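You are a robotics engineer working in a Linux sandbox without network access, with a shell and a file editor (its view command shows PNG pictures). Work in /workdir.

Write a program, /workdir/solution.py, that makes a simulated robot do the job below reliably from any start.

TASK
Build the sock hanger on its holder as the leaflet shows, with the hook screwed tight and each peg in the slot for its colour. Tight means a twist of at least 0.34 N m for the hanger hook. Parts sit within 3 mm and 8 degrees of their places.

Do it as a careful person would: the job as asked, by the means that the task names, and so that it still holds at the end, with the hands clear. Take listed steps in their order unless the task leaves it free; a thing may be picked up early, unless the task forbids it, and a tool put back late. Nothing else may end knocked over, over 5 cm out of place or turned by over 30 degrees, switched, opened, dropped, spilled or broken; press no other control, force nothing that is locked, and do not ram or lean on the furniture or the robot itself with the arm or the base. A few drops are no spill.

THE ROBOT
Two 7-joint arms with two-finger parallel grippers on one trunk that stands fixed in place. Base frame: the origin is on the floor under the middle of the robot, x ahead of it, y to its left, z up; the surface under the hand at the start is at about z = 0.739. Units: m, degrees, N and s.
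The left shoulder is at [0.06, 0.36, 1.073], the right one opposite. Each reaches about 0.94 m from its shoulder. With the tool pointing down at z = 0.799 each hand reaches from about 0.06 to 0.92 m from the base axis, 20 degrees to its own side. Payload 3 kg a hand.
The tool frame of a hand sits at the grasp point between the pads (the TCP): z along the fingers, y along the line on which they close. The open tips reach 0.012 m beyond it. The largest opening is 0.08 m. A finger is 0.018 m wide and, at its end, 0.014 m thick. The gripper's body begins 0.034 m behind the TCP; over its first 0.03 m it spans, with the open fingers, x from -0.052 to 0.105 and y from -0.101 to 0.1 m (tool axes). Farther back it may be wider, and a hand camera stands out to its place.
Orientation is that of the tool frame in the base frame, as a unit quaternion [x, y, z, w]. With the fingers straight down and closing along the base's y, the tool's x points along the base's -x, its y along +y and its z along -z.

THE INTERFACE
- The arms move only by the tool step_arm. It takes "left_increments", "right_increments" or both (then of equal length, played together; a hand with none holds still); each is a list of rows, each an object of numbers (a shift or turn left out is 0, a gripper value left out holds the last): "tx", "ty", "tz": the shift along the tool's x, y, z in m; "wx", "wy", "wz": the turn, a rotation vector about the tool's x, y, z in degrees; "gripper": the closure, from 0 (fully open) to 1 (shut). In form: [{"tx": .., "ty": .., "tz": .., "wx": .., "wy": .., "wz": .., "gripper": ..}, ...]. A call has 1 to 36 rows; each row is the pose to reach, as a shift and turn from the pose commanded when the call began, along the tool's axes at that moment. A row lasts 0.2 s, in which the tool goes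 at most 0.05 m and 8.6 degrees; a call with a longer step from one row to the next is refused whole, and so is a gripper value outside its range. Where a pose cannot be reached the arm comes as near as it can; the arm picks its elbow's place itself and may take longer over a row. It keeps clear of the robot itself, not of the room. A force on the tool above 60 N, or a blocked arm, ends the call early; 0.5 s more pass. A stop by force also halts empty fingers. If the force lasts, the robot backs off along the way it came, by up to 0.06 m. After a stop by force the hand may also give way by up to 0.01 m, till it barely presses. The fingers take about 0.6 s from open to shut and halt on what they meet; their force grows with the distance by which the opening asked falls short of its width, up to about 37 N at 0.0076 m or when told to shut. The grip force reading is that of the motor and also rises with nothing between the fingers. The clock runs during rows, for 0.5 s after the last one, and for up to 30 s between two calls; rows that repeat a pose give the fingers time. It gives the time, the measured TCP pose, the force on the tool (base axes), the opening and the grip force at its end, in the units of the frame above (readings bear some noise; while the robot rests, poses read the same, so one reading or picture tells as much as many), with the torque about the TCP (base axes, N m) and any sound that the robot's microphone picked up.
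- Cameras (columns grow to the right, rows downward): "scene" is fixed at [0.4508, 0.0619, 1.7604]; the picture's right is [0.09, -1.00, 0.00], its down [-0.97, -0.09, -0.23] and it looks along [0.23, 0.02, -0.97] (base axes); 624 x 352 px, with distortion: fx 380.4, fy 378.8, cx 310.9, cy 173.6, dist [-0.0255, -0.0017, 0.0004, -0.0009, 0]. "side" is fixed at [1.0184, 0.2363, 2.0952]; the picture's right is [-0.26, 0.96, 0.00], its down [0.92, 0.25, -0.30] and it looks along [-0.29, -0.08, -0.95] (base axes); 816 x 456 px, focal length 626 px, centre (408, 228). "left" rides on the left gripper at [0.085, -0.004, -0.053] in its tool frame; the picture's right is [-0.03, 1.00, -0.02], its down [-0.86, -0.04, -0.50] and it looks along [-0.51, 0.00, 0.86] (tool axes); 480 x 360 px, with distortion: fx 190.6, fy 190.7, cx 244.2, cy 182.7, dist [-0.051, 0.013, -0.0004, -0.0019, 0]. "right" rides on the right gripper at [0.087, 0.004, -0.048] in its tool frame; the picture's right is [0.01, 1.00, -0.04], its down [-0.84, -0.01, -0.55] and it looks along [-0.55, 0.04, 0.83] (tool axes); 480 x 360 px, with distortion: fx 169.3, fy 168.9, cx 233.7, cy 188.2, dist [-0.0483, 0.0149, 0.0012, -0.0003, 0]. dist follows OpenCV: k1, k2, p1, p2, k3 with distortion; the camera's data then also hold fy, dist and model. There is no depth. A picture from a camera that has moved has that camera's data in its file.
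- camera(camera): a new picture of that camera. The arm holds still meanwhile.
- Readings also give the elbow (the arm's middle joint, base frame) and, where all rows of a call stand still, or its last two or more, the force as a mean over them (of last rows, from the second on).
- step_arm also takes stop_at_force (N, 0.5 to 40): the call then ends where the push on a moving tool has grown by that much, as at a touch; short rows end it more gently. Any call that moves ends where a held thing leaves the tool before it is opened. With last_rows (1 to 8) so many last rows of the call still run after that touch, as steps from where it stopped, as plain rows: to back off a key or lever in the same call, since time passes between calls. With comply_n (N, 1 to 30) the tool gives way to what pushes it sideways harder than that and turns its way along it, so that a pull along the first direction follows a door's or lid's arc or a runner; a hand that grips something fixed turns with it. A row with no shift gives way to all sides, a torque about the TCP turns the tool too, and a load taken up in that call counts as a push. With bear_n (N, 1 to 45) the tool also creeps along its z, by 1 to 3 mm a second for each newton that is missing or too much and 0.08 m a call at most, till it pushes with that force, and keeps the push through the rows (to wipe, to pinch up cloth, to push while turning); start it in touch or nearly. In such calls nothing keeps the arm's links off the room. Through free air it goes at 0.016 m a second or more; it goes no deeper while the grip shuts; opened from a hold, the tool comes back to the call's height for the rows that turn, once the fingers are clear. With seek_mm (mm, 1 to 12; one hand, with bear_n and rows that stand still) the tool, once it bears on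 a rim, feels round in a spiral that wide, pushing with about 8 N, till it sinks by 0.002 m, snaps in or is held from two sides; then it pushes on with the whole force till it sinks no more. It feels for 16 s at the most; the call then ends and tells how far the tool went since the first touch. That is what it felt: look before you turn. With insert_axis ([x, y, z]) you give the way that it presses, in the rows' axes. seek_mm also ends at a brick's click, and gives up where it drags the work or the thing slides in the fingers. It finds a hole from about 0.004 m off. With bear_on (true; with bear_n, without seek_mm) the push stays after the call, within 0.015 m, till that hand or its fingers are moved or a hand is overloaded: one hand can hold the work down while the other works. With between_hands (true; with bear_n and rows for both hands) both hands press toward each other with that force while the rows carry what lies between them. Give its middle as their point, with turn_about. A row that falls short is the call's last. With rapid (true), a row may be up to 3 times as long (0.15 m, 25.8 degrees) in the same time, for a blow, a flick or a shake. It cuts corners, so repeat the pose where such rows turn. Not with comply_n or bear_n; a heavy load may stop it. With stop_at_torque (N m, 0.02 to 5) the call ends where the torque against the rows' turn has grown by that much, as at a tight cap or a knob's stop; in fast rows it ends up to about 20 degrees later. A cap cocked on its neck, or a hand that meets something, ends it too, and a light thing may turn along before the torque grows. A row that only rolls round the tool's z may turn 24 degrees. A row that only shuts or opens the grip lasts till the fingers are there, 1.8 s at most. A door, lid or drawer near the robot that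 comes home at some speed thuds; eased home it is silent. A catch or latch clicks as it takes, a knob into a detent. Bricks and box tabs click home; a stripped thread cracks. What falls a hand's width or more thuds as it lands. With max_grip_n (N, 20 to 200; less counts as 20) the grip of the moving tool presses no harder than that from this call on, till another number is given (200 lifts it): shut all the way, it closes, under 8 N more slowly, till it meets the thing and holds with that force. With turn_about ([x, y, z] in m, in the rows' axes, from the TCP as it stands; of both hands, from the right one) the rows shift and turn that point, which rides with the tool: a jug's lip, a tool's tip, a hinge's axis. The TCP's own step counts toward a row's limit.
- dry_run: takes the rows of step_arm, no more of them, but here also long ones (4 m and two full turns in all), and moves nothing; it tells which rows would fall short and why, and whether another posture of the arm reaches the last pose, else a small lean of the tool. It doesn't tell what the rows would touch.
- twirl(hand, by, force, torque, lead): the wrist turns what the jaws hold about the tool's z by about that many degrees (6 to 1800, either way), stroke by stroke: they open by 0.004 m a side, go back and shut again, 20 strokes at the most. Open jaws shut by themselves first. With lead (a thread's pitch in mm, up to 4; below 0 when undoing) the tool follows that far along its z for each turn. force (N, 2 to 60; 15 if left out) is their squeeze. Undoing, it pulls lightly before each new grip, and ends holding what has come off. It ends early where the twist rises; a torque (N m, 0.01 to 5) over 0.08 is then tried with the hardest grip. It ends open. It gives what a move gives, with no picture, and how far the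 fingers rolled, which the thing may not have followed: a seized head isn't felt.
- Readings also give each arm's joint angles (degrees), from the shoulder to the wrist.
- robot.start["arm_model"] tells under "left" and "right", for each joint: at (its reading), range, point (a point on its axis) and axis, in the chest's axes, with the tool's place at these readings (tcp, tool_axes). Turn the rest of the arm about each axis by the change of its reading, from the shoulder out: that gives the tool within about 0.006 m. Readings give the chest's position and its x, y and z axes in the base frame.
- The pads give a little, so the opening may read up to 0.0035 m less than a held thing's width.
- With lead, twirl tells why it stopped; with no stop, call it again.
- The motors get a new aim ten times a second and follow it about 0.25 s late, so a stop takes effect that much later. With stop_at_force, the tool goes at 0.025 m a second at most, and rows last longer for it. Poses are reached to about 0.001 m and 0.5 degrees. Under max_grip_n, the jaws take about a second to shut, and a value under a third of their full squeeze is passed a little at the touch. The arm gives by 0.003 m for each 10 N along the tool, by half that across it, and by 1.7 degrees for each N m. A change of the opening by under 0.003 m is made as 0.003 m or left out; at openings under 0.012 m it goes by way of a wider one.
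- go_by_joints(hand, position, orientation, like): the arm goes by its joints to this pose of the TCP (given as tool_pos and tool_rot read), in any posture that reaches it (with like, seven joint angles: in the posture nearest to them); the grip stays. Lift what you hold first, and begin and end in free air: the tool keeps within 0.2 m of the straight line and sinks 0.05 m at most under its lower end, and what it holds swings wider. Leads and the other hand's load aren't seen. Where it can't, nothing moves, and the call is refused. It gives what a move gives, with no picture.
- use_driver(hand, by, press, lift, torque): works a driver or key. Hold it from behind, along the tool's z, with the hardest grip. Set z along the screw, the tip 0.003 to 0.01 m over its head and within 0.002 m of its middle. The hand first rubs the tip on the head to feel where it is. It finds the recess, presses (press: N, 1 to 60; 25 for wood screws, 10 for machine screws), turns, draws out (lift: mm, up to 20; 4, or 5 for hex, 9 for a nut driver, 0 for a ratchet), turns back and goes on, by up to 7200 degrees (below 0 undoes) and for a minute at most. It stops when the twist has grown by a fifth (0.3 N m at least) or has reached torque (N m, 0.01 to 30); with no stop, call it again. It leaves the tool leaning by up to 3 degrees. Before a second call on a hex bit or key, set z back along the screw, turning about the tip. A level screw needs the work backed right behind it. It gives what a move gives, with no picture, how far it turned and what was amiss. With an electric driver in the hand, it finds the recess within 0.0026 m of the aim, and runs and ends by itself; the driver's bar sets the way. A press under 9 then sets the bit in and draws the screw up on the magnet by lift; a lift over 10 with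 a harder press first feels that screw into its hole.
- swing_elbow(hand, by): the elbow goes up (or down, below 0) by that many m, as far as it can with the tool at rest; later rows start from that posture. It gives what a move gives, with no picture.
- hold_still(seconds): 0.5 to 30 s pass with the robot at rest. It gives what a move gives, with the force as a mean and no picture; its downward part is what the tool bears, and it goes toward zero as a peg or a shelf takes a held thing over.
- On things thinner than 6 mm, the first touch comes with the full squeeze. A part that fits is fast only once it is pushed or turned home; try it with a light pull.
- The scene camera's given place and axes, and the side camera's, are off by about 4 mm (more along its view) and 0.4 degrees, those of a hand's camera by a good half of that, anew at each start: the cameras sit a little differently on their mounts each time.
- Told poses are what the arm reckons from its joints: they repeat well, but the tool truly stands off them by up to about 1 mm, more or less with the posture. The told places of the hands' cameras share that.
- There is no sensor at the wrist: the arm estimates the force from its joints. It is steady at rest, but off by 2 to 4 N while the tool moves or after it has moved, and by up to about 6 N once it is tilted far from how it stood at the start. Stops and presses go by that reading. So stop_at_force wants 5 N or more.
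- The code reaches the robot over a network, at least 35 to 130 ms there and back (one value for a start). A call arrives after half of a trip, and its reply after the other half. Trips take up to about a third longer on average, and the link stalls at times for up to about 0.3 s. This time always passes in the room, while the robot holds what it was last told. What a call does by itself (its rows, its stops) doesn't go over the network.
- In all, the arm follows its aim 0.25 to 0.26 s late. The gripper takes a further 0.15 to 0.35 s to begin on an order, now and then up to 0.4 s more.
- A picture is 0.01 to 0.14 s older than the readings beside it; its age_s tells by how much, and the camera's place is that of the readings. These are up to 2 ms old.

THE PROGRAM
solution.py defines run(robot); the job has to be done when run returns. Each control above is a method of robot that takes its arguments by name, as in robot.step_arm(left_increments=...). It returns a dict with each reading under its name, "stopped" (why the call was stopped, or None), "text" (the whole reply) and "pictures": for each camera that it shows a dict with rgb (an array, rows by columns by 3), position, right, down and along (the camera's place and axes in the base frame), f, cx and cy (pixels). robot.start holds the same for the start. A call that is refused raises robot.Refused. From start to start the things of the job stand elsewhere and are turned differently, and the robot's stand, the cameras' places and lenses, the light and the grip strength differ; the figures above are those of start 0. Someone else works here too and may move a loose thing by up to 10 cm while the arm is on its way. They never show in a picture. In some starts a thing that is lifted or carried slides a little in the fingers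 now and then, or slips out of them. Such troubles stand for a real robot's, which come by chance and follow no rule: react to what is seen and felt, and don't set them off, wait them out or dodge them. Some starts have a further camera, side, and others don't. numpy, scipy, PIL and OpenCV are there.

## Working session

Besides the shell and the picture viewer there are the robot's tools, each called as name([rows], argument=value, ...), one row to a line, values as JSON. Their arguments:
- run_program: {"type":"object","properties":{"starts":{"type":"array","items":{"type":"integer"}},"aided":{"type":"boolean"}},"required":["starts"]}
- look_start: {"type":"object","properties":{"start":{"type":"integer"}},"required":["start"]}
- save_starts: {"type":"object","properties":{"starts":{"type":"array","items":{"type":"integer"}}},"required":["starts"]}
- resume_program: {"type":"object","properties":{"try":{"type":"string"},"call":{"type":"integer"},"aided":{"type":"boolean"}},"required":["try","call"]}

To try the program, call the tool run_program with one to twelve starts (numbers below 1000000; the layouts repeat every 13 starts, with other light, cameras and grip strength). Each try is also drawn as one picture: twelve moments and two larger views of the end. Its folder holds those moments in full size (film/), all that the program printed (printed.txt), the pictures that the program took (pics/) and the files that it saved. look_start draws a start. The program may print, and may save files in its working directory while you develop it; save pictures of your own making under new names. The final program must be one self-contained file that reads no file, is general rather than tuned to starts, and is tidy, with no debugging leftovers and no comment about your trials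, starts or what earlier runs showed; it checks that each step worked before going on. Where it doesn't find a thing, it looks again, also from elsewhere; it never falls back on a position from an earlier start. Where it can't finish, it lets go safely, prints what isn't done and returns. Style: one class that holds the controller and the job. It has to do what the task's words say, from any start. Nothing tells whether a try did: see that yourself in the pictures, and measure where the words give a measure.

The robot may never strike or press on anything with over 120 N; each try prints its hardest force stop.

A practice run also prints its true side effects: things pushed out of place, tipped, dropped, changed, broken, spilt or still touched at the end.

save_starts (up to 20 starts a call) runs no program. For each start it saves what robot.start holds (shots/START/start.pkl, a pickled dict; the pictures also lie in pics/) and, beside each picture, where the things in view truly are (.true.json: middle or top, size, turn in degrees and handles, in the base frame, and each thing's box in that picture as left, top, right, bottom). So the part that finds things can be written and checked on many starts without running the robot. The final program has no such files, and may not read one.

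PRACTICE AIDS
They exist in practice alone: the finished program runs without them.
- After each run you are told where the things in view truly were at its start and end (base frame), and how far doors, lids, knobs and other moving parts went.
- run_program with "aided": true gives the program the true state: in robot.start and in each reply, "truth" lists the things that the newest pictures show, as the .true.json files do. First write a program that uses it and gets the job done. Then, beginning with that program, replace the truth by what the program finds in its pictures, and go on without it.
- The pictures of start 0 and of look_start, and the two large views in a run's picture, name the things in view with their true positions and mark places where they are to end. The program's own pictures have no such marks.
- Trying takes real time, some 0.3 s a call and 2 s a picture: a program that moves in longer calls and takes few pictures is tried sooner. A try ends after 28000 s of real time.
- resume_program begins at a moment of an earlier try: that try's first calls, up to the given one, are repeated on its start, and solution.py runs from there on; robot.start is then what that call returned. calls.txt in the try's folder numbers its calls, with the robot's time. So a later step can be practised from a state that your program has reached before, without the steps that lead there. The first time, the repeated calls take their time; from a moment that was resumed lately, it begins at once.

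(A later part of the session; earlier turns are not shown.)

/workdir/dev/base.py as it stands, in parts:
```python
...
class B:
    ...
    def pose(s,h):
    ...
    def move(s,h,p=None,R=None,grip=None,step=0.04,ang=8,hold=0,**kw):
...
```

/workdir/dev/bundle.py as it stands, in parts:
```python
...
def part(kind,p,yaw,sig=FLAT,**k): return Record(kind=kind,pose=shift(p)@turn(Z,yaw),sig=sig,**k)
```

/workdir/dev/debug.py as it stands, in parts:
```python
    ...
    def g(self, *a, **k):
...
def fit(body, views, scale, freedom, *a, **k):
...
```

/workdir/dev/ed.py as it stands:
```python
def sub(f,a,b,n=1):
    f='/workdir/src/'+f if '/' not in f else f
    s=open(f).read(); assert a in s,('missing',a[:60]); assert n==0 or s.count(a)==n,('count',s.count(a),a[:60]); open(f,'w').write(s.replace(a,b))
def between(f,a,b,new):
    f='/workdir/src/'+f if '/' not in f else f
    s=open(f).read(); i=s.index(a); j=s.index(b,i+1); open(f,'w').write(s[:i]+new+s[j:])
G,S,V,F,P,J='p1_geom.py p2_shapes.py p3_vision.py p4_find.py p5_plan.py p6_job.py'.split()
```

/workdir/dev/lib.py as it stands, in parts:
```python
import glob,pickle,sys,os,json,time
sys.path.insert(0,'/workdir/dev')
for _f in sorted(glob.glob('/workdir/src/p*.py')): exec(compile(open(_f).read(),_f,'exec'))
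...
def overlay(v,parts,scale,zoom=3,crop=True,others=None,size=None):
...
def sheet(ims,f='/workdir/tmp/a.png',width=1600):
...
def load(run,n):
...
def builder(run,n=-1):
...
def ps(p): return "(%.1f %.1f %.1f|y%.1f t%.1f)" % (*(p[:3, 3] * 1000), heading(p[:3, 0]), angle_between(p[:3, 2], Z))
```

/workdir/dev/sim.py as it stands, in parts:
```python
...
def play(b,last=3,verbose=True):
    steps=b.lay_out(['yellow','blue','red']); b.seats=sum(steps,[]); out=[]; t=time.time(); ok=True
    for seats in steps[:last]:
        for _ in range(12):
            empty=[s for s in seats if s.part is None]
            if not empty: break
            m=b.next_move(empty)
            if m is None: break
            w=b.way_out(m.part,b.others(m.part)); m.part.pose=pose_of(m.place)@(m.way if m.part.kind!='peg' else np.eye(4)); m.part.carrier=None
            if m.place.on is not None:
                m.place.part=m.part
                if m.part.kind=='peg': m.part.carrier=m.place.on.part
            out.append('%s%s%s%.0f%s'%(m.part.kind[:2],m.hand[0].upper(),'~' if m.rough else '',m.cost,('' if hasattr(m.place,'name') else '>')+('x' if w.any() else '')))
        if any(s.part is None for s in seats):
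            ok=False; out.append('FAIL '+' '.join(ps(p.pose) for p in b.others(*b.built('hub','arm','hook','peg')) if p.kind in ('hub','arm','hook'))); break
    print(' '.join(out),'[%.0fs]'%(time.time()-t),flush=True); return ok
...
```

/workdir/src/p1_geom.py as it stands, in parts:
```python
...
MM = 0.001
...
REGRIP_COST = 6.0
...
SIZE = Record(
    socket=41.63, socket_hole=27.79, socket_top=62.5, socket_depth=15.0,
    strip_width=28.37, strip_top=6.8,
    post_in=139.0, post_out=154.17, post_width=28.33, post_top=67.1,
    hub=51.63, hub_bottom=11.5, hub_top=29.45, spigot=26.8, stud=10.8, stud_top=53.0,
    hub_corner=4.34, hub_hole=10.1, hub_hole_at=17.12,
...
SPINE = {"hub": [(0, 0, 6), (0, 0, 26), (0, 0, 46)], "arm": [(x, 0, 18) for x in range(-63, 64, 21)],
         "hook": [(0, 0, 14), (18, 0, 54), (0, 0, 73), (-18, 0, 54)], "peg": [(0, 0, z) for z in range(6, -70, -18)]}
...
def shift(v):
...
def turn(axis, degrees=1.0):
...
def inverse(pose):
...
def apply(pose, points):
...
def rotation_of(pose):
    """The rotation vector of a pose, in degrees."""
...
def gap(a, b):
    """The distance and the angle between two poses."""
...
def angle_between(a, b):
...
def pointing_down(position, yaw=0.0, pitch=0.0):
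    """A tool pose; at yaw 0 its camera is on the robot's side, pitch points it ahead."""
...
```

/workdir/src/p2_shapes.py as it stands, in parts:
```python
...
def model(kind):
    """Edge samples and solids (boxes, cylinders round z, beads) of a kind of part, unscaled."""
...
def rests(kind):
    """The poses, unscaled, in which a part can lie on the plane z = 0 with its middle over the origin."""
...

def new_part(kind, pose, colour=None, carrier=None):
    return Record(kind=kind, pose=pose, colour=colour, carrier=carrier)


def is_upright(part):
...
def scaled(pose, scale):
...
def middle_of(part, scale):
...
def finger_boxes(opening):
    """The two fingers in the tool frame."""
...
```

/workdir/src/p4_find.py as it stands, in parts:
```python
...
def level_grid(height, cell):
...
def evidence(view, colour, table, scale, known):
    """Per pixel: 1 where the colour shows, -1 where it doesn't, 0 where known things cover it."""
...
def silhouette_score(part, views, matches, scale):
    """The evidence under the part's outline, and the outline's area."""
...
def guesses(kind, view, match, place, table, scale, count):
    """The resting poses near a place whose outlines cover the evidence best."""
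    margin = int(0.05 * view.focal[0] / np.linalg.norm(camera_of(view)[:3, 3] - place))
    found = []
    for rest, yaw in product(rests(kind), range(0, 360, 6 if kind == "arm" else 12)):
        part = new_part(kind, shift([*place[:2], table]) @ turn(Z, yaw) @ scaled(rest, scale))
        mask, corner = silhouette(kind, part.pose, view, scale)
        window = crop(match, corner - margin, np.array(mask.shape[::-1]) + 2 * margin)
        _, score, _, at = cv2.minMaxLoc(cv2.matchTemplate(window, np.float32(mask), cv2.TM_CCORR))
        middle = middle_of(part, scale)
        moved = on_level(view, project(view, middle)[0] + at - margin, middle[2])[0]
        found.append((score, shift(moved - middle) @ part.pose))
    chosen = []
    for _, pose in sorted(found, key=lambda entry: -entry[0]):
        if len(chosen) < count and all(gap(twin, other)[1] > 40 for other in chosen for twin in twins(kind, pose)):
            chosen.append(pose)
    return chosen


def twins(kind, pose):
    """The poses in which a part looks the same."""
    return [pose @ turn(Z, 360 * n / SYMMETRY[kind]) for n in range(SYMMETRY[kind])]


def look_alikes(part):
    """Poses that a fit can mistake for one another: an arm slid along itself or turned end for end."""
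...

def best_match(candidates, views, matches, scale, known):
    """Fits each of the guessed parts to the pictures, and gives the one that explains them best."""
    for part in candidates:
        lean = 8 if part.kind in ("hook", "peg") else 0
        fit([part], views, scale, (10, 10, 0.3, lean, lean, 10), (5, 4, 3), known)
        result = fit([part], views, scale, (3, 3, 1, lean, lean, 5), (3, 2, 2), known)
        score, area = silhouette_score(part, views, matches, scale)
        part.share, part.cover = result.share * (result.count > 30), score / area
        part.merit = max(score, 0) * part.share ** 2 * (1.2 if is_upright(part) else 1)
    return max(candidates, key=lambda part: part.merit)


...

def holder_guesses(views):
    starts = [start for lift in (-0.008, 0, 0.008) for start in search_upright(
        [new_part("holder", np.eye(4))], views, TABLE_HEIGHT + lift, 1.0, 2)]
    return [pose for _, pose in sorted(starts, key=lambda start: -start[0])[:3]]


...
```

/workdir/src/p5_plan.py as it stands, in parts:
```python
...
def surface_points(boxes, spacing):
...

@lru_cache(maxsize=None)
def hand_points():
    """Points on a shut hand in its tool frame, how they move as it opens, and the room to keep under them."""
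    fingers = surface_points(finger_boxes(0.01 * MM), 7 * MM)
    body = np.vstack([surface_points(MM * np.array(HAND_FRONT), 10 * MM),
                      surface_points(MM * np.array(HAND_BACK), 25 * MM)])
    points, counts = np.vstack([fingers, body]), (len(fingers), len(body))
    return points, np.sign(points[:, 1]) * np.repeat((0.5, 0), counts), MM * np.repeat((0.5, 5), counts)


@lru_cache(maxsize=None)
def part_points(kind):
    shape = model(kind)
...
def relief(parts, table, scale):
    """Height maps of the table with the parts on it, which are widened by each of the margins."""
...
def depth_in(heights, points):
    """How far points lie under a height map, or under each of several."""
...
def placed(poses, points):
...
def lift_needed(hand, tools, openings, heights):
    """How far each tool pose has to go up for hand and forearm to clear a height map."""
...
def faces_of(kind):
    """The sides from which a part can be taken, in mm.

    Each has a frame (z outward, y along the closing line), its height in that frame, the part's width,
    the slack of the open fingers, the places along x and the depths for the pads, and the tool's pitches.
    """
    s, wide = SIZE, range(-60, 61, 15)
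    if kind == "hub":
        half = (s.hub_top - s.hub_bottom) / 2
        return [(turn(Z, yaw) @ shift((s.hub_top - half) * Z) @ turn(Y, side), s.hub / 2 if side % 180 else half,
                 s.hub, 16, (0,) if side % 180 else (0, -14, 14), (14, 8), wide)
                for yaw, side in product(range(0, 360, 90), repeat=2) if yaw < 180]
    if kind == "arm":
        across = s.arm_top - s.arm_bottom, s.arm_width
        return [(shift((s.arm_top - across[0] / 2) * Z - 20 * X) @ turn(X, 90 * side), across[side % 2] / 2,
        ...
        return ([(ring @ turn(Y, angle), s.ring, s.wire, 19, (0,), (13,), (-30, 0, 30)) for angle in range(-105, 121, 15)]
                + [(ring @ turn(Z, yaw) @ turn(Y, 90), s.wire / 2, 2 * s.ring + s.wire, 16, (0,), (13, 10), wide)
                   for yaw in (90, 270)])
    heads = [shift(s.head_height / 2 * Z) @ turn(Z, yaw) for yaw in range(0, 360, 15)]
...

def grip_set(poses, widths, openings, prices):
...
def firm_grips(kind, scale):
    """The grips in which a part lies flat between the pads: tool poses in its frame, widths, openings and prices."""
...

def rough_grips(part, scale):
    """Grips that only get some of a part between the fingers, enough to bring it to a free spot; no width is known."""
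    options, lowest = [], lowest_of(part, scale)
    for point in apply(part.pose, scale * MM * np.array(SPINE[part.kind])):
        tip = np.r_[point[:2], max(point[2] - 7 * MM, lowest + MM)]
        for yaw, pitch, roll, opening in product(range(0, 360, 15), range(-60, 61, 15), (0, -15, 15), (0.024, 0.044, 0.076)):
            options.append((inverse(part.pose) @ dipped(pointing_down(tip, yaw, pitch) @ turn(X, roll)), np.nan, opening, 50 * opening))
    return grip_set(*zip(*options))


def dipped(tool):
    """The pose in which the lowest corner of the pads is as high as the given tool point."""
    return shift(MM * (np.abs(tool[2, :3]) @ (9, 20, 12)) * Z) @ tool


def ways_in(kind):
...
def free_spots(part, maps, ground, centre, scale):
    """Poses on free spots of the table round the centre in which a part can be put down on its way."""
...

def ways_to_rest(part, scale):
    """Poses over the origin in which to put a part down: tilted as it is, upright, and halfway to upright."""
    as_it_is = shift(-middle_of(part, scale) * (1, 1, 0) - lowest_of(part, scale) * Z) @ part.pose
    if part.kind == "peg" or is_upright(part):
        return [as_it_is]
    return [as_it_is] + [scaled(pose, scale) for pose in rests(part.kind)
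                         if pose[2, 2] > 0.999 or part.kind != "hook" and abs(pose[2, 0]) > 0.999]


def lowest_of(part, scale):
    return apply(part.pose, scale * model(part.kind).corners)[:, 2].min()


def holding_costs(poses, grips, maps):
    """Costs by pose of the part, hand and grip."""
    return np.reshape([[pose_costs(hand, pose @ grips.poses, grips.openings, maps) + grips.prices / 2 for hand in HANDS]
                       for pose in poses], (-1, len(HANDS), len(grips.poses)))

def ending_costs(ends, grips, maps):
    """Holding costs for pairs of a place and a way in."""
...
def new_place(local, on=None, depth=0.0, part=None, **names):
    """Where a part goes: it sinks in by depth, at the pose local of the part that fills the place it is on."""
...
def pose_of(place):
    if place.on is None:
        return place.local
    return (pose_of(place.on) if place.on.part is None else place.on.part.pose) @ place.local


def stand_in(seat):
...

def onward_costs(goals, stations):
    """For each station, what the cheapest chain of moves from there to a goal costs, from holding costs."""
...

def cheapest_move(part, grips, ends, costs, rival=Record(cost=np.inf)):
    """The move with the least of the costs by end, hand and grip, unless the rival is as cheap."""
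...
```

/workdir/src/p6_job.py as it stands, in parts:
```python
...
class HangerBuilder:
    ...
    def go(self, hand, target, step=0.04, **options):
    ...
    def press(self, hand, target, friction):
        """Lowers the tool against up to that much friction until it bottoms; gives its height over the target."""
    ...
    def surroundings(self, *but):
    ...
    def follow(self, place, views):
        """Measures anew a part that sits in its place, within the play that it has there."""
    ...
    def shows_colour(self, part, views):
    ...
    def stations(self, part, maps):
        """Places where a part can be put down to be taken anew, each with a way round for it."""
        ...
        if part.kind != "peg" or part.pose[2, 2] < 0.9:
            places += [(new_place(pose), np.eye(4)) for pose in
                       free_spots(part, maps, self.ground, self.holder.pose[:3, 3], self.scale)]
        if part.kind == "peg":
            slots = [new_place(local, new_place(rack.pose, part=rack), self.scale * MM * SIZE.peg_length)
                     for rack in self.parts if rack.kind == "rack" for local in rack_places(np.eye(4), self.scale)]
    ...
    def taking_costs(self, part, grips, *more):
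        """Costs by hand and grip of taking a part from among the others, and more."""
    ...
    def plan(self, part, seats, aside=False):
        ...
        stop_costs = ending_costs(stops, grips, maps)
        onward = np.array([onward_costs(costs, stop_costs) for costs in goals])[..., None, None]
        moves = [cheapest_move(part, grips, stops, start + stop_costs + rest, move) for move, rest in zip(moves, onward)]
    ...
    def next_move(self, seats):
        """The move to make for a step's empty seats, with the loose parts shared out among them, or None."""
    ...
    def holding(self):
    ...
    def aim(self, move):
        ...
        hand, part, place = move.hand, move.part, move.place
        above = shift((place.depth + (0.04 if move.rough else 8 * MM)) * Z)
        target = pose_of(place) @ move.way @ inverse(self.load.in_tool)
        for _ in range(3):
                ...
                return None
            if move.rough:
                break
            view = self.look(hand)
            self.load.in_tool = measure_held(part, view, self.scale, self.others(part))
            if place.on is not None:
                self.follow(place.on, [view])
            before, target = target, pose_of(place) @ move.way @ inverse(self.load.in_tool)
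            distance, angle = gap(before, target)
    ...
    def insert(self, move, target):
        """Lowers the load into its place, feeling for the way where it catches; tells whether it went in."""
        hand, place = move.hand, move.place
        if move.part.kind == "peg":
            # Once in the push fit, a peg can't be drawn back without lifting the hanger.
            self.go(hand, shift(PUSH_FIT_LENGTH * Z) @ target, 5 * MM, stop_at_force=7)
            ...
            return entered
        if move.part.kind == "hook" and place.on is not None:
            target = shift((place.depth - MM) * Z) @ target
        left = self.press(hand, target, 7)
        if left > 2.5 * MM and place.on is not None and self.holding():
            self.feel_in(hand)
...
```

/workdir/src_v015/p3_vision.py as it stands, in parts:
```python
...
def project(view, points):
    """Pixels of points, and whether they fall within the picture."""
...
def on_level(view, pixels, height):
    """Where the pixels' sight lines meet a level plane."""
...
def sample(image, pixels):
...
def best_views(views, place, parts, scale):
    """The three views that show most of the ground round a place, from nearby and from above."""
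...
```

```bash
cd /workdir; cat > tmp/e.py <<'EOF'
import sys; sys.path.insert(0,'/workdir/dev')
from ed import *
between(P,'def rough_grips(','def dipped(','''def rough_grips(part, scale):
    """Grips that only get some of a part between the fingers, enough to bring it to a free spot; no width is known."""
    options, lowest = [], lowest_of(part, scale)
    heights = relief([part], lowest - 0.1, scale)[1]
    leans = np.array([dipped(pointing_down(0 * Z, yaw, pitch) @ turn(X, roll))
                      for yaw, pitch, roll in product(range(0, 360, 15), range(-60, 61, 15), (0, -15, 15))])
    for point, opening in product(apply(part.pose, scale * MM * np.array(SPINE[part.kind])), (0.024, 0.044, 0.076)):
        tools = shift([*point[:2], max(point[2] - 7 * MM, lowest + MM)]) @ leans
        fingers = placed(tools, surface_points(finger_boxes(opening), 7 * MM))
        options += [(inverse(part.pose) @ tool, np.nan, opening, 50 * opening + 30 * gap(tool, part.pose)[0])
                    for tool in tools[depth_in(heights, fingers).max(1) < 0]]
    return grip_set(*zip(*options))


''')
sub(P,'16, (0,), (13, 10), wide)\n                   for yaw in (90, 270)])','16, (0,), (13, 10, 8),\n                    range(-40, 41, 5)) for yaw in (90, 270)])')
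sub(J,'''        above = shift((place.depth + (0.04 if move.rough else 8 * MM)) * Z)
''','''        above = shift((0.03 if place.on is None else place.depth + 8 * MM) * Z)
''')
sub(J,'''            if move.rough:
                break
''','''            if place.on is None:
                return target
''')
sub(J,'''            if place.on is not None:
                self.follow(place.on, [view])
            before''','''            self.follow(place.on, [view])
            before''')
between(J,'''        if move.part.kind == "peg":
            # Once''','''            # Once''','''        if place.on is None:
            self.press(hand, target, 7)
            return self.holding()
        if move.part.kind == "peg":
''')
sub(J,'''        if move.part.kind == "hook" and place.on is not None:
            target''','''        if move.part.kind == "hook":
            target''')
sub(J,'if left > 2.5 * MM and place.on is not None and self.holding():','if left > 2.5 * MM and self.holding():')
EOF
python tmp/e.py; cat > dev/u4.py <<'EOF'
"""u4.py RUN view : next move from a saved state"""
from sim import *
b=builder(sys.argv[1],int(sys.argv[2])); b.failed_moves=[]; b.load=None
for k in range(int(sys.argv[3])):
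    empty=[s for s in b.seats if s.part is None]; empty=[s for s in empty if (s.kind,s.colour)==(empty[0].kind,empty[0].colour)]
    t=time.time(); m=b.next_move(empty)
    if m is None: print('none'); break
    print(m.part.kind,ps(m.part.pose),'x.z %.2f'%m.part.pose[2,0],'cost %.1f'%m.cost,m.hand,'rough' if m.rough else '','open %.0f'%(m.opening/MM),'grip',ps(m.grip),'tool',ps(m.part.pose@m.grip),'->',ps(pose_of(m.place)@m.way),ps(pose_of(m.place)@m.way@m.grip),'%.0fs'%(time.time()-t))
    m.part.pose=pose_of(m.place)@m.way
    if m.place.on is not None: m.place.part=m.part
EOF
cd dev; export OMP_NUM_THREADS=1; python u4.py 019_start15 -1 2; python u4.py 019_start21 -8 2; python u4.py 019_start22 14 2; python u4.py 019_start14 26 1; python -c "
from lib import *
for k in ('hook','peg','hub','arm'): print(k,[(ps(p),p[2,:3].round(2)) for p in rests(k)])"
```

```text
hook (709.9 303.3 762.1|y-174.0 t107.4) x.z 0.02 cost 72.4 left rough open 76 grip (0.1 4.8 12.4|y109.1 t72.6) tool (708.4 316.5 763.0|y90.0 t180.0) -> (711.7 315.0 762.0|y-174.0 t107.4) (710.2 328.1 762.8|y90.0 t180.0) 2s
hook (711.7 315.0 762.0|y-174.0 t107.4) x.z 0.02 cost 71.7 left rough open 76 grip (0.1 4.8 12.4|y109.1 t72.6) tool (710.2 328.1 762.8|y90.0 t180.0) -> (711.7 315.0 762.0|y-174.0 t107.4) (710.2 328.1 762.8|y90.0 t180.0) 2s
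hook (695.3 334.0 775.4|y-79.3 t107.8) x.z 0.02 cost 71.7 left rough open 76 grip (0.1 4.8 12.3|y177.9 t72.2) tool (682.4 331.4 776.2|y105.0 t180.0) -> (694.8 332.9 774.4|y-79.3 t107.8) (681.8 330.4 775.2|y105.0 t180.0) 2s
hook (694.8 332.9 774.4|y-79.3 t107.8) x.z 0.02 cost 71.7 left rough open 76 grip (0.1 4.8 12.3|y177.9 t72.2) tool (681.8 330.4 775.2|y105.0 t180.0) -> (694.8 332.9 774.4|y-79.3 t107.8) (681.8 330.4 775.2|y105.0 t180.0) 2s
arm (752.0 -178.4 730.8|y65.3 t0.0) x.z 0.00 cost 35.1 right rough open 76 grip (41.0 0.0 22.6|y39.7 t180.0) tool (769.1 -141.1 753.3|y105.0 t180.0) -> (770.0 -520.0 730.8|y-144.7 t0.0) (736.6 -543.7 753.3|y-105.0 t180.0) 5s
arm (858.4 -46.1 730.8|y-89.0 t0.0) x.z 0.00 cost 44.0 right rough open 44 grip (20.5 0.0 29.1|y-16.0 t158.9) tool (858.7 -66.6 759.9|y-105.0 t158.9) -> (660.0 150.0 730.8|y-59.0 t0.0) (670.6 132.4 759.9|y-75.0 t158.9) 3s
hook (889.0 267.6 761.2|y32.9 t92.9) x.z 1.00 cost 49.5 left rough open 76 grip (7.9 -0.0 14.0|y-135.1 t64.2) tool (900.3 276.4 768.4|y-180.0 t150.0) -> (717.6 366.2 759.6|y-87.1 t92.9) (719.7 352.0 766.8|y60.0 t150.0) 2s
hook [('(-16.0 0.0 25.6|y180.0 t93.8)', array([-1.  ,  0.  , -0.07])), ('(0.0 0.0 0.0|y0.0 t0.0)', array([0., 0., 1.])), ('(-13.8 -8.0 25.3|y-70.3 t96.0)', array([-0.86, -0.5 , -0.11])), ('(-7.8 -13.5 25.7|y-37.5 t103.2)', array([-0.49, -0.84, -0.23])), ('(-0.0 -15.3 25.2|y-0.0 t107.3)', array([-0.  , -0.95, -0.3 ])), ('(7.8 -13.5 25.7|y37.4 t103.0)', array([ 0.49, -0.84, -0.23])), ('(13.8 -8.0 25.3|y70.3 t96.0)', array([ 0.86, -0.5 , -0.11])), ('(16.0 -0.0 25.6|y180.0 t93.5)', array([ 1.  , -0.  , -0.06])), ('(13.8 8.0 25.3|y-70.3 t96.0)', array([ 0.86,  0.5 , -0.11])), ('(7.8 13.5 25.7|y-37.4 t103.0)', array([ 0.49,  0.84, -0.23])), ('(0.0 15.3 25.2|y-0.0 t107.3)', array([ 0.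  ,  0.95, -0.3 ])), ('(-7.8 13.5 25.7|y37.5 t103.2)', array([-0.49,  0.84, -0.23])), ('(-13.8 8.0 25.3|y70.3 t96.0)', array([-0.86,  0.5 , -0.11]))]
peg [('(0.0 -0.0 10.6|y0.0 t180.0)', array([ 0.,  0., -1.])), ('(0.0 0.0 72.0|y0.0 t0.0)', array([0., 0., 1.])), ('(17.9 0.0 9.6|y0.0 t84.8)', array([-1.  ,  0.  ,  0.09])), ('(0.0 18.0 9.5|y-0.0 t85.8)', array([-0.  , -1.  ,  0.07]))]
hub [('(-14.4 0.0 38.8|y180.0 t130.9)', array([-0.76,  0.  , -0.66])), ('(0.0 0.0 53.0|y0.0 t180.0)', array([ 0.,  0., -1.])), ('(0.0 0.0 0.0|y0.0 t0.0)', array([0., 0., 1.])), ('(-12.9 0.0 9.1|y0.0 t42.8)', array([-0.68,  0.  ,  0.73])), ('(-19.0 0.0 25.8|y0.0 t90.0)', array([-1.,  0.,  0.]))]
arm [('(0.0 0.0 22.6|y0.0 t180.0)', array([ 0.,  0., -1.])), ('(0.0 0.0 0.0|y0.0 t0.0)', array([0., 0., 1.])), ('(-0.0 -16.0 10.5|y-0.0 t90.0)', array([-0., -1.,  0.])), ('(0.0 16.0 10.5|y-0.0 t90.0)', array([0., 1., 0.])), ('(-16.0 0.0 70.5|y0.0 t90.0)', array([-1.,  0.,  0.])), ('(16.0 -0.0 69.4|y0.0 t86.1)', array([ 1.  , -0.  ,  0.07]))]
```

```bash
cd /workdir/dev; cat > u5.py <<'EOF'
from sim import *
b=builder('019_start15',-1); b.failed_moves=[]; b.load=None
h=[p for p in b.parts if p.kind=='hook'][0]; g=firm_grips('hook',b.scale); A=g.widths>0.03
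print(A.sum(), 1000*(lowest_of(h,b.scale)-b.table))
tc=b.taking_costs(h,g).min(0); maps=b.surroundings(h)
st=[s for s in b.stations(h,maps) if s[0].local[2,2]>.99]; ec=ending_costs(st,g,maps).min((0,1))
for i in np.flatnonzero(A):
    T=h.pose@g.poses[i]
    if T[2,2]<-.3 and (g.poses[i][2,2]<-.15): print(ps(g.poses[i]),'lean %.0f z%.1f cam %.2f'%(180-angle_between(T[:3,2],Z),1000*(T[2,3]-b.table),T[2,0]),'lift %.1f'%(1000*lift_needed('left',T[None],g.openings[i],maps[0])[0]),round(tc[i],1),round(ec[i],1))
EOF
python u5.py
```

```text
172 0.1418073448360424
(0.0 4.0 54.0|y-90.0 t100.0) lean 27 z12.8 cam -0.46 lift 13.0 inf inf
(0.0 4.5 54.0|y-90.0 t105.0) lean 32 z13.4 cam -0.54 lift 22.1 inf 5.9
(0.0 4.9 54.0|y-90.0 t110.0) lean 37 z13.8 cam -0.61 lift 31.1 inf 5.5
(0.0 5.2 54.0|y-90.0 t115.0) lean 42 z14.1 cam -0.67 lift 39.9 inf 5.2
(0.0 5.5 54.0|y-90.0 t120.0) lean 47 z14.3 cam -0.74 lift 48.4 inf 4.0
(0.0 5.6 54.0|y-90.0 t125.0) lean 52 z14.4 cam -0.79 lift 56.5 inf 3.7
(0.0 5.5 54.0|y-90.0 t130.0) lean 57 z14.4 cam -0.84 lift 64.3 inf 3.3
(0.0 5.5 54.0|y90.0 t130.0) lean 57 z14.4 cam 0.84 lift 16.2 inf inf
(0.0 5.6 54.0|y90.0 t125.0) lean 52 z14.4 cam 0.79 lift 11.0 inf inf
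(0.0 5.5 54.0|y90.0 t120.0) lean 47 z14.3 cam 0.74 lift 5.9 inf inf
(0.0 5.2 54.0|y90.0 t115.0) lean 42 z14.1 cam 0.67 lift 1.6 inf inf
(0.0 4.9 54.0|y90.0 t110.0) lean 37 z13.8 cam 0.61 lift 1.9 inf inf
(0.0 4.5 54.0|y90.0 t105.0) lean 32 z13.4 cam 0.54 lift 2.2 inf inf
(0.0 4.0 54.0|y90.0 t100.0) lean 27 z12.8 cam 0.46 lift 2.5 inf inf
(0.0 7.0 54.0|y-90.0 t100.0) lean 27 z15.7 cam -0.46 lift 10.2 inf inf
(0.0 7.5 54.0|y-90.0 t105.0) lean 32 z16.2 cam -0.54 lift 19.3 inf 6.4
(0.0 7.9 54.0|y-90.0 t110.0) lean 37 z16.6 cam -0.61 lift 28.2 inf 6.0
(0.0 8.2 54.0|y-90.0 t115.0) lean 42 z16.9 cam -0.67 lift 37.0 inf 5.7
(0.0 8.5 54.0|y-90.0 t120.0) lean 47 z17.1 cam -0.74 lift 45.5 inf 4.5
(0.0 8.6 54.0|y-90.0 t125.0) lean 52 z17.2 cam -0.79 lift 53.7 inf 4.2
(0.0 8.5 54.0|y-90.0 t130.0) lean 57 z17.2 cam -0.84 lift 61.5 inf 3.8
(0.0 8.5 54.0|y90.0 t130.0) lean 57 z17.2 cam 0.84 lift 13.3 inf inf
(0.0 8.6 54.0|y90.0 t125.0) lean 52 z17.2 cam 0.79 lift 8.2 inf inf
(0.0 8.5 54.0|y90.0 t120.0) lean 47 z17.1 cam 0.74 lift 3.0 inf inf
(0.0 8.2 54.0|y90.0 t115.0) lean 42 z16.9 cam 0.67 lift -1.3 4.4 inf
(0.0 7.9 54.0|y90.0 t110.0) lean 37 z16.6 cam 0.61 lift -1.0 4.0 inf
(0.0 7.5 54.0|y90.0 t105.0) lean 32 z16.2 cam 0.54 lift -0.7 3.7 inf
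(0.0 7.0 54.0|y90.0 t100.0) lean 27 z15.7 cam 0.46 lift -0.3 3.3 inf
(0.0 9.0 54.0|y-90.0 t100.0) lean 27 z17.6 cam -0.46 lift 8.3 inf inf
(0.0 9.5 54.0|y-90.0 t105.0) lean 32 z18.1 cam -0.54 lift 17.4 inf 6.4
(0.0 9.9 54.0|y-90.0 t110.0) lean 37 z18.5 cam -0.61 lift 26.3 inf 6.0
(0.0 10.2 54.0|y-90.0 t115.0) lean 42 z18.8 cam -0.67 lift 35.1 inf 5.7
(0.0 10.5 54.0|y-90.0 t120.0) lean 47 z19.0 cam -0.74 lift 43.6 inf 4.5
(0.0 10.6 54.0|y-90.0 t125.0) lean 52 z19.1 cam -0.79 lift 51.8 inf 4.2
(0.0 10.5 54.0|y-90.0 t130.0) lean 57 z19.1 cam -0.84 lift 59.5 inf 3.8
(0.0 10.5 54.0|y90.0 t130.0) lean 57 z19.1 cam 0.84 lift 11.4 inf inf
(0.0 10.6 54.0|y90.0 t125.0) lean 52 z19.1 cam 0.79 lift 6.3 inf inf
(0.0 10.5 54.0|y90.0 t120.0) lean 47 z19.0 cam 0.74 lift 1.1 inf inf
(0.0 10.2 54.0|y90.0 t115.0) lean 42 z18.8 cam 0.67 lift -3.2 4.4 inf
(0.0 9.9 54.0|y90.0 t110.0) lean 37 z18.5 cam 0.61 lift -2.9 4.0 inf
(0.0 9.5 54.0|y90.0 t105.0) lean 32 z18.1 cam 0.54 lift -2.6 3.7 inf
(0.0 9.0 54.0|y90.0 t100.0) lean 27 z17.6 cam 0.46 lift -2.3 3.3 inf
```

```bash
cd /workdir; cat > tmp/e.py <<'EOF'
import sys; sys.path.insert(0,'/workdir/dev')
from ed import *
between(P,'def ways_to_rest(','def lowest_of(','''def ways_to_rest(part, scale):
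    """Poses over the origin in which to put a part down: tilted as it is, upright, and on the way to upright."""
    as_it_is = shift(-middle_of(part, scale) * (1, 1, 0) - lowest_of(part, scale) * Z) @ part.pose
    if part.kind == "peg" or is_upright(part):
        return [as_it_is]
    return [as_it_is] + [scaled(pose, scale) for pose in rests(part.kind)
                         if pose[2, 2] > 0.7 or part.kind != "hook" and abs(pose[2, 0]) > 0.999]


def ways_down(kind, pose, scale):
    """The poses, in the frame of a pose on the table, from which a part settles into it when let go."""
    rim = scale * MM * SIZE.flange / 2 * X
    yaws = range(0, 360, 90) if kind == "hook" and pose[2, 2] > 0.999 else ()
    return [np.eye(4)] + [turn(Z, yaw) @ shift(rim) @ turn(Y, 30) @ shift(-rim) @ turn(Z, -yaw) for yaw in yaws]


''')
between(P,'def onward_costs(','def cheapest_move(','''def onward_costs(goal_costs, stops, stop_costs):
    """For each stop, what the cheapest chain of moves from there to a goal costs."""
    first = {}
    taking = stop_costs[[first.setdefault(id(place), number) for number, (place, _) in enumerate(stops)]]
    onward = np.full(len(stops), np.inf)
    for _ in range(4):
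        ends = np.vstack([goal_costs, stop_costs + onward[:, None, None]])
        onward = (taking + ends.min(0)).min((1, 2)) + REGRIP_COST
    return onward


''')
sub(J,'onward_costs(costs, stop_costs)','onward_costs(costs, stops, stop_costs)')
between(J,'            places += [(new_place(pose), np.eye(4))','        if part.kind == "peg":\n            slots','''            spots = map(new_place, free_spots(part, maps, self.ground, self.holder.pose[:3, 3], self.scale))
            places += [(spot, way) for spot in spots for way in ways_down(part.kind, spot.local, self.scale)]
''')
EOF
python tmp/e.py; cd dev; export OMP_NUM_THREADS=1; python u4.py 019_start15 -1 2; python u4.py 019_start21 -8 2;  python sim.py 3 015_start{15,16,18}
```

```text
hook (709.9 303.3 762.1|y-174.0 t107.4) x.z 0.02 cost 15.7 left  open 60 grip (0.0 8.3 54.0|y-90.0 t95.0) tool (704.1 357.0 753.9|y96.5 t157.6) -> (720.0 433.4 749.5|y180.0 t30.0) (720.0 453.2 800.5|y90.0 t125.0) 3s
hook (720.0 433.4 749.5|y180.0 t30.0) x.z 0.00 cost 11.0 left  open 60 grip (0.0 5.5 54.0|y-90.0 t130.0) tool (720.0 455.6 799.1|y90.0 t160.0) -> (720.0 430.0 736.9|y180.0 t0.0) (720.0 424.5 791.0|y90.0 t130.0) 3s
hook (695.3 334.0 775.4|y-79.3 t107.8) x.z 0.02 cost 26.1 left  open 60 grip (0.0 5.4 53.9|y-90.0 t60.0) tool (643.4 323.9 764.1|y10.6 t167.7) -> (605.8 414.9 774.4|y70.7 t107.8) (655.8 397.6 763.1|y160.6 t167.7) 3s
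hook (605.8 414.9 774.4|y70.7 t107.8) x.z 0.02 cost 15.6 left  open 60 grip (0.0 8.2 53.9|y90.0 t115.0) tool (656.6 397.3 765.8|y161.6 t137.2) -> (680.0 326.6 761.5|y-0.0 t30.0) (680.0 306.8 812.3|y90.0 t145.0) 3s
start15 huL~51> huL0 arL3 arL1 arL1 arL0 hoL15> hoL2 [14s]
start16 huL2 arL1 arL1 arL7 arL1 hoL26> hoL13> hoL0 [14s]
start18 huL1 arL4 arL3 arL2 arL1 hoL22> hoL9> hoL1 [13s]
```

```bash
cd /workdir; sed -i "s/m.part.pose=pose_of(m.place)@(m.way if m.part.kind!='peg' else np.eye(4))/m.part.pose=pose_of(m.place)/" dev/sim.py; sed -i 's/    m.part.pose=pose_of(m.place)@m.way/    m.part.pose=pose_of(m.place)/' dev/u4.py; cat > tmp/e.py <<'EOF'
import sys; sys.path.insert(0,'/workdir/dev')
from ed import *
sub(F,'def holder_guesses(','''def votes_for(points, views, matches):
    """How many pictures show the colour at each point; one that shows another colour counts twice against it."""
    votes = 0
    for view, match in zip(views, matches):
        pixels, shown = project(view, points)
        votes += shown * sample(np.minimum(match, 2 * match), pixels)
    return votes


def colour_spots(colour, views, table, scale, known):
    """Places on or over the table where several pictures show more of a colour than the known things explain."""
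    grid = np.array([level_grid(table + z * MM, 6 * MM) for z in range(6, 125, 7)])
    votes = votes_for(grid, views, [evidence(view, colour, table, scale, known) for view in views])
    mass, places = ndimage.gaussian_filter((votes - 1).clip(0, 2), 2), []
    while mass.max() > 0.01 and len(places) < 8:
        places.append(grid[np.unravel_index(mass.argmax(), mass.shape)])
        mass[np.linalg.norm((grid - places[-1]) * (1, 1, 0.5), axis=-1) < 0.08] = 0
    return places


def tumbled_guesses(kind, views, matches, place, table, scale):
    """Poses of any tilt near a place in which a part keeps within the colour in all pictures, by random climbs."""
    cell, random = 3 * MM, np.random.default_rng(len(views))
    corner = np.r_[place[:2] - 50 * cell, table - 2 * cell]
    grid = corner + cell * np.moveaxis(np.indices((101, 101, 64)), 0, -1)
    votes = ndimage.gaussian_filter(np.where(grid[..., 2] < table, -2, votes_for(grid, views, matches).clip(-2)), 0.7)
    points = scale * inner_points(kind)

    def scores_of(turns, middles):
        cells = np.int32((points @ turns.transpose(0, 2, 1) + middles[:, None] - corner) / cell + 0.5)
        return votes[tuple(cells.clip(0, np.array(votes.shape) - 1).T)].mean(0)

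    chances = np.exp(2 * votes - (np.linalg.norm(grid - place, axis=-1) / 0.05) ** 2).ravel()
    middles = random.choice(grid.reshape(-1, 3), 3000, p=chances / chances.sum())
    turns = Rotation.from_quat(random.normal(size=(3000, 4))).as_matrix()
    scores = scores_of(turns, middles)
    for size in np.geomspace(1, 0.1, 70):
        new_turns = Rotation.from_rotvec(random.normal(0, 0.4 * size, middles.shape)).as_matrix() @ turns
        new_middles = middles + random.normal(0, 0.008 * size, middles.shape)
        new_scores = scores_of(new_turns, new_middles)
        better = new_scores > scores
        turns[better], middles[better], scores[better] = new_turns[better], new_middles[better], new_scores[better]
        best = np.argsort(-scores)[:int(0.97 * len(scores))]
        turns, middles, scores = turns[best], middles[best], scores[best]
    poses = [shift(middle) @ turn(rotation_of(axes)) @ shift(-scale * model(kind).middle) for axes, middle in zip(turns, middles)]
    return unlike_poses(kind, poses, 20, 30)


def find_tumbled(part, views, place, table, scale, known):
    """A part like the given one near a place, however it lies and on whatever, or None."""
    matches = [evidence(view, part.colour, table, scale, known) for view in views]
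    poses = tumbled_guesses(part.kind, views, matches, place, table, scale)
    for _ in range(2):
        best = best_match([new_part(part.kind, pose, part.colour) for pose in poses], views, matches, scale, known, True)
        poses = look_alikes(best)
    return best if best.share > 0.55 and best.cover > 0.3 else None


def holder_guesses(''')
between(F,'    chosen = []\n    for _, pose in sorted(found','def twins(','''    return unlike_poses(kind, [pose for _, pose in sorted(found, key=lambda entry: -entry[0])], 40, count)


def unlike_poses(kind, poses, angle, count):
    """The first so many poses that are turned from each other by more than an angle."""
    chosen = []
    for pose in poses:
        if len(chosen) < count and all(gap(twin, other)[1] > angle for twin in twins(kind, pose) for other in chosen):
            chosen.append(pose)
    return chosen


''')
between(F,'def best_match(','        score, area = silhouette_score(part, views, matches, scale)\n        part.share','''def best_match(candidates, views, matches, scale, known, tumbled=False):
    """Fits each of the guessed parts to the pictures, and gives the one that explains them best."""
    for part in candidates:
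        lean = 8 if tumbled or part.kind == "hook" else 0
        fit([part], views, scale, (10, 10, 5 if tumbled else 0.3, lean, lean, 10), (5, 4, 3), known)
        result = fit([part], views, scale, (3, 3, 1, lean, lean, 5), (3, 2, 2), known)
''')
sub(S,'def new_part(','''@lru_cache(maxsize=None)
def inner_points(kind):
    """Points that fill a part evenly, unscaled and from its middle."""
    shape = model(kind)
    points = np.random.default_rng(0).uniform(shape.corners.min(0), shape.corners.max(0), (3000, 1, 3))
    radius, bottom, top = shape.cylinders.T
    inside = ((points > shape.boxes[:, 0]) & (points < shape.boxes[:, 1])).all(-1).any(1)
    inside |= ((np.linalg.norm(points[..., :2], axis=-1) < radius) & (points[..., 2] > bottom) & (points[..., 2] < top)).any(1)
    return np.vstack([points[inside, 0][:80], shape.beads[:, :3], shape.beads[:, :3]]) - shape.middle


def new_part(''')
EOF
python tmp/e.py; cat > dev/u6.py <<'EOF'
"""u6.py RUN:kind:colour:v,v,v ... free pose finder on saved views"""
from lib import *
ims=[]
_bm=best_match; last=[None]
def best_match(c,*a,**k):
    r=_bm(c,*a,**k); last[0]=r
    if len(c)>10: print('   ',[(round(p.merit),round(p.share,2),round(float(p.cover),2),round(gap(p.pose,r.pose)[1])) for p in sorted(c,key=lambda p:-p.merit) if p is r or min(gap(t,r.pose)[1] for t in twins(p.kind,p.pose))>10][:3],[i for i,p in enumerate(c) if min(gap(t,r.pose)[1] for t in twins(p.kind,p.pose))<6])
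    return r
np.set_printoptions(legacy='1.25')
for a in sys.argv[1:]:
    run,kind,colour,vs=a.split(':'); ns=[int(x) for x in vs.split(',')]
    b=builder(run,ns[-1]); V=[load(run,n).view for n in ns]
    known=[p for p in b.parts if not(p.kind==kind and p.carrier is None and not b.shows_colour(p,V[:2]) and all(p is not s.part for s in b.seats) and project(V[0],p.pose[:3,3])[1]) and not (kind in('hook','hub') and p.kind==kind)]
    t=time.time(); spots=colour_spots(colour,V,b.table,b.scale,known); t1=time.time()-t
    print(a,len(b.parts)-len(known),[tuple((1000*(s-b.table*Z)).round().astype(int)) for s in spots])
    if not spots: continue
    VV=V if len(V)<4 else best_views(V,spots[0],known,b.scale)
    f=find_tumbled(new_part(kind,None,colour),VV,spots[0],b.table,b.scale,known); p=last[0]
    c=b.scale*model(kind).corners; c=apply(p.pose,(c.min(0)+c.max(0))/2); T=[x for x in b.truth or [] if kind in x['name']]
    x=min(T,key=lambda x:np.linalg.norm(x['centre']-c)) if T else None
    print('   ',f is not None,ps(p.pose),'%.2f %.2f'%(p.share,p.cover),x and ((1000*(x['centre']-c)).round(1),x.get('yaw'),x.get('tilt')),'%.1f %.1fs'%(t1,time.time()-t))
    ims+=[overlay(v,[p],b.scale,4,others=known,size=300) for v in VV]
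sheet(ims)
EOF
cd dev; export OMP_NUM_THREADS=1; rm -f ../tmp/a.png; python u6.py 015_start16:arm:white:24,25 015_start20:arm:white:21,22 015_start24:arm:white:72,73 015_start17:arm:white:24,25,26,27,28 015_start18:hook:teal:39,40 019_start14:hook:teal:28,29
```

```text
015_start16:arm:white:24,25 1 [(526, 206, 69), (772, 338, 6), (802, 260, 6), (574, 266, 118), (1036, 398, 118), (574, 146, 118), (1108, 428, 69), (454, 188, 6)]Traceback (most recent call last):
  File "/workdir/dev/u6.py", line 19, in <module>
    c=b.scale*model(kind).corners; c=apply(p.pose,(c.min(0)+c.max(0))/2); T=[x for x in b.truth or [] if kind in x['name']]
                                           ^^^^^^
AttributeError: 'NoneType' object has no attribute 'pose'
```

View /workdir/tmp/a.png

```text
The path /workdir/tmp/a.png does not exist. Please provide a valid path.
```

```bash
cd /workdir; cat > tmp/e.py <<'EOF'
import sys; sys.path.insert(0,'/workdir/dev')
from ed import *
sub(F,'def colour_spots(colour, views, table, scale, known):','def colour_spots(colour, views, ground, table, scale, known):')
sub(F,'''    votes = votes_for(grid, views, [evidence(view, colour, table, scale, known) for view in views])
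    mass, places = ndimage.gaussian_filter((votes - 1).clip(0, 2), 2), []
''','''    matches = [evidence(view, colour, table, scale, known) for view in views]
    for view, match in zip(views, matches if colour == "white" else ()):
        behind = on_level(view, np.argwhere(match > 0)[:, ::-1], table)
        match[match > 0] *= depth_in(cv2.dilate(ground, np.ones((61, 61))), behind * (1, 1, 0))
    mass, places = ndimage.gaussian_filter((votes_for(grid, views, matches) - 1).clip(0, 2), 2), []
''')
EOF
python tmp/e.py; cd dev; sed -i 's/^np.set_printoptions(legacy.*/&; import lib; lib.best_match=best_match/; s/colour_spots(colour,V,/colour_spots(colour,V,table_top(b.parts,b.holder.pose[:3,3],b.scale),/' u6.py; export OMP_NUM_THREADS=1; rm -f ../tmp/a.png; python u6.py 015_start16:arm:white:24,25 015_start20:arm:white:21,22 015_start24:arm:white:72,73 015_start17:arm:white:24,25,26,27,28 015_start18:hook:teal:39,40 019_start14:hook:teal:28,29
```

```text
015_start16:arm:white:24,25 1 [(772, 338, 6), (802, 260, 6), (688, 44, 6)]
    [(1037, 0.75, 0.85, 0), (760, 0.77, 0.8, 180), (691, 0.61, 0.87, 179)] [1, 4]
    True (774.5 283.6 739.8|y-69.8 t89.3) 0.74 0.88 (array([-1.4, -0.6,  1. ]), -70.0, 90) 0.2 3.0s
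015_start20:arm:white:21,22 1 [(676, 392, 6), (784, 422, 6)]
    [(933, 0.85, 0.73, 0), (674, 0.72, 0.76, 20), (556, 0.67, 0.74, 164)] [0]
    True (726.2 406.1 756.1|y14.7 t179.9) 0.85 0.73 (array([ 0.8, -0.1, -1. ]), 15.0, 180) 0.2 2.5s
015_start24:arm:white:72,73 1 [(688, 2, 20), (772, -4, 13), (688, -130, 97), (832, -166, 90)]
    [(524, 0.68, 0.54, 0), (436, 0.63, 0.54, 179), (432, 0.63, 0.51, 179)] [0, 4]
    True (706.9 14.6 754.0|y174.4 t59.4) 0.69 0.55 (array([-1. ,  2. , -4.7]), -8.0, 86) 0.3 3.0s
015_start17:arm:white:24,25,26,27,28 1 [(820, 134, 62), (598, -256, 6), (604, -340, 6), (616, -178, 34), (748, 74, 6), (532, 92, 6), (640, -100, 69), (544, -52, 6)]
    [(2463, 0.58, 0.87, 0), (2086, 0.55, 0.94, 26), (1594, 0.49, 0.84, 66)] [5]
    True (792.1 115.0 771.5|y41.6 t24.8) 0.88 0.91 (array([0. , 0.5, 0.2]), 42.0, 25) 0.5 4.6s
015_start18:hook:teal:39,40 1 [(796, 86, 6)]
    [(1388, 0.83, 0.92, 0), (1163, 0.77, 0.9, 173), (1125, 0.76, 0.91, 179)] [0]
    True (784.7 86.8 772.7|y49.4 t106.5) 0.82 0.92 None 0.1 2.4s
019_start14:hook:teal:28,29 1 [(886, 308, 6), (958, 344, 6)]
    [(1536, 0.92, 0.97, 0), (1327, 0.87, 0.94, 180), (964, 0.76, 0.89, 21)] [0, 4]
    True (872.9 306.6 759.8|y111.8 t107.2) 0.92 0.97 None 0.2 1.4s
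```

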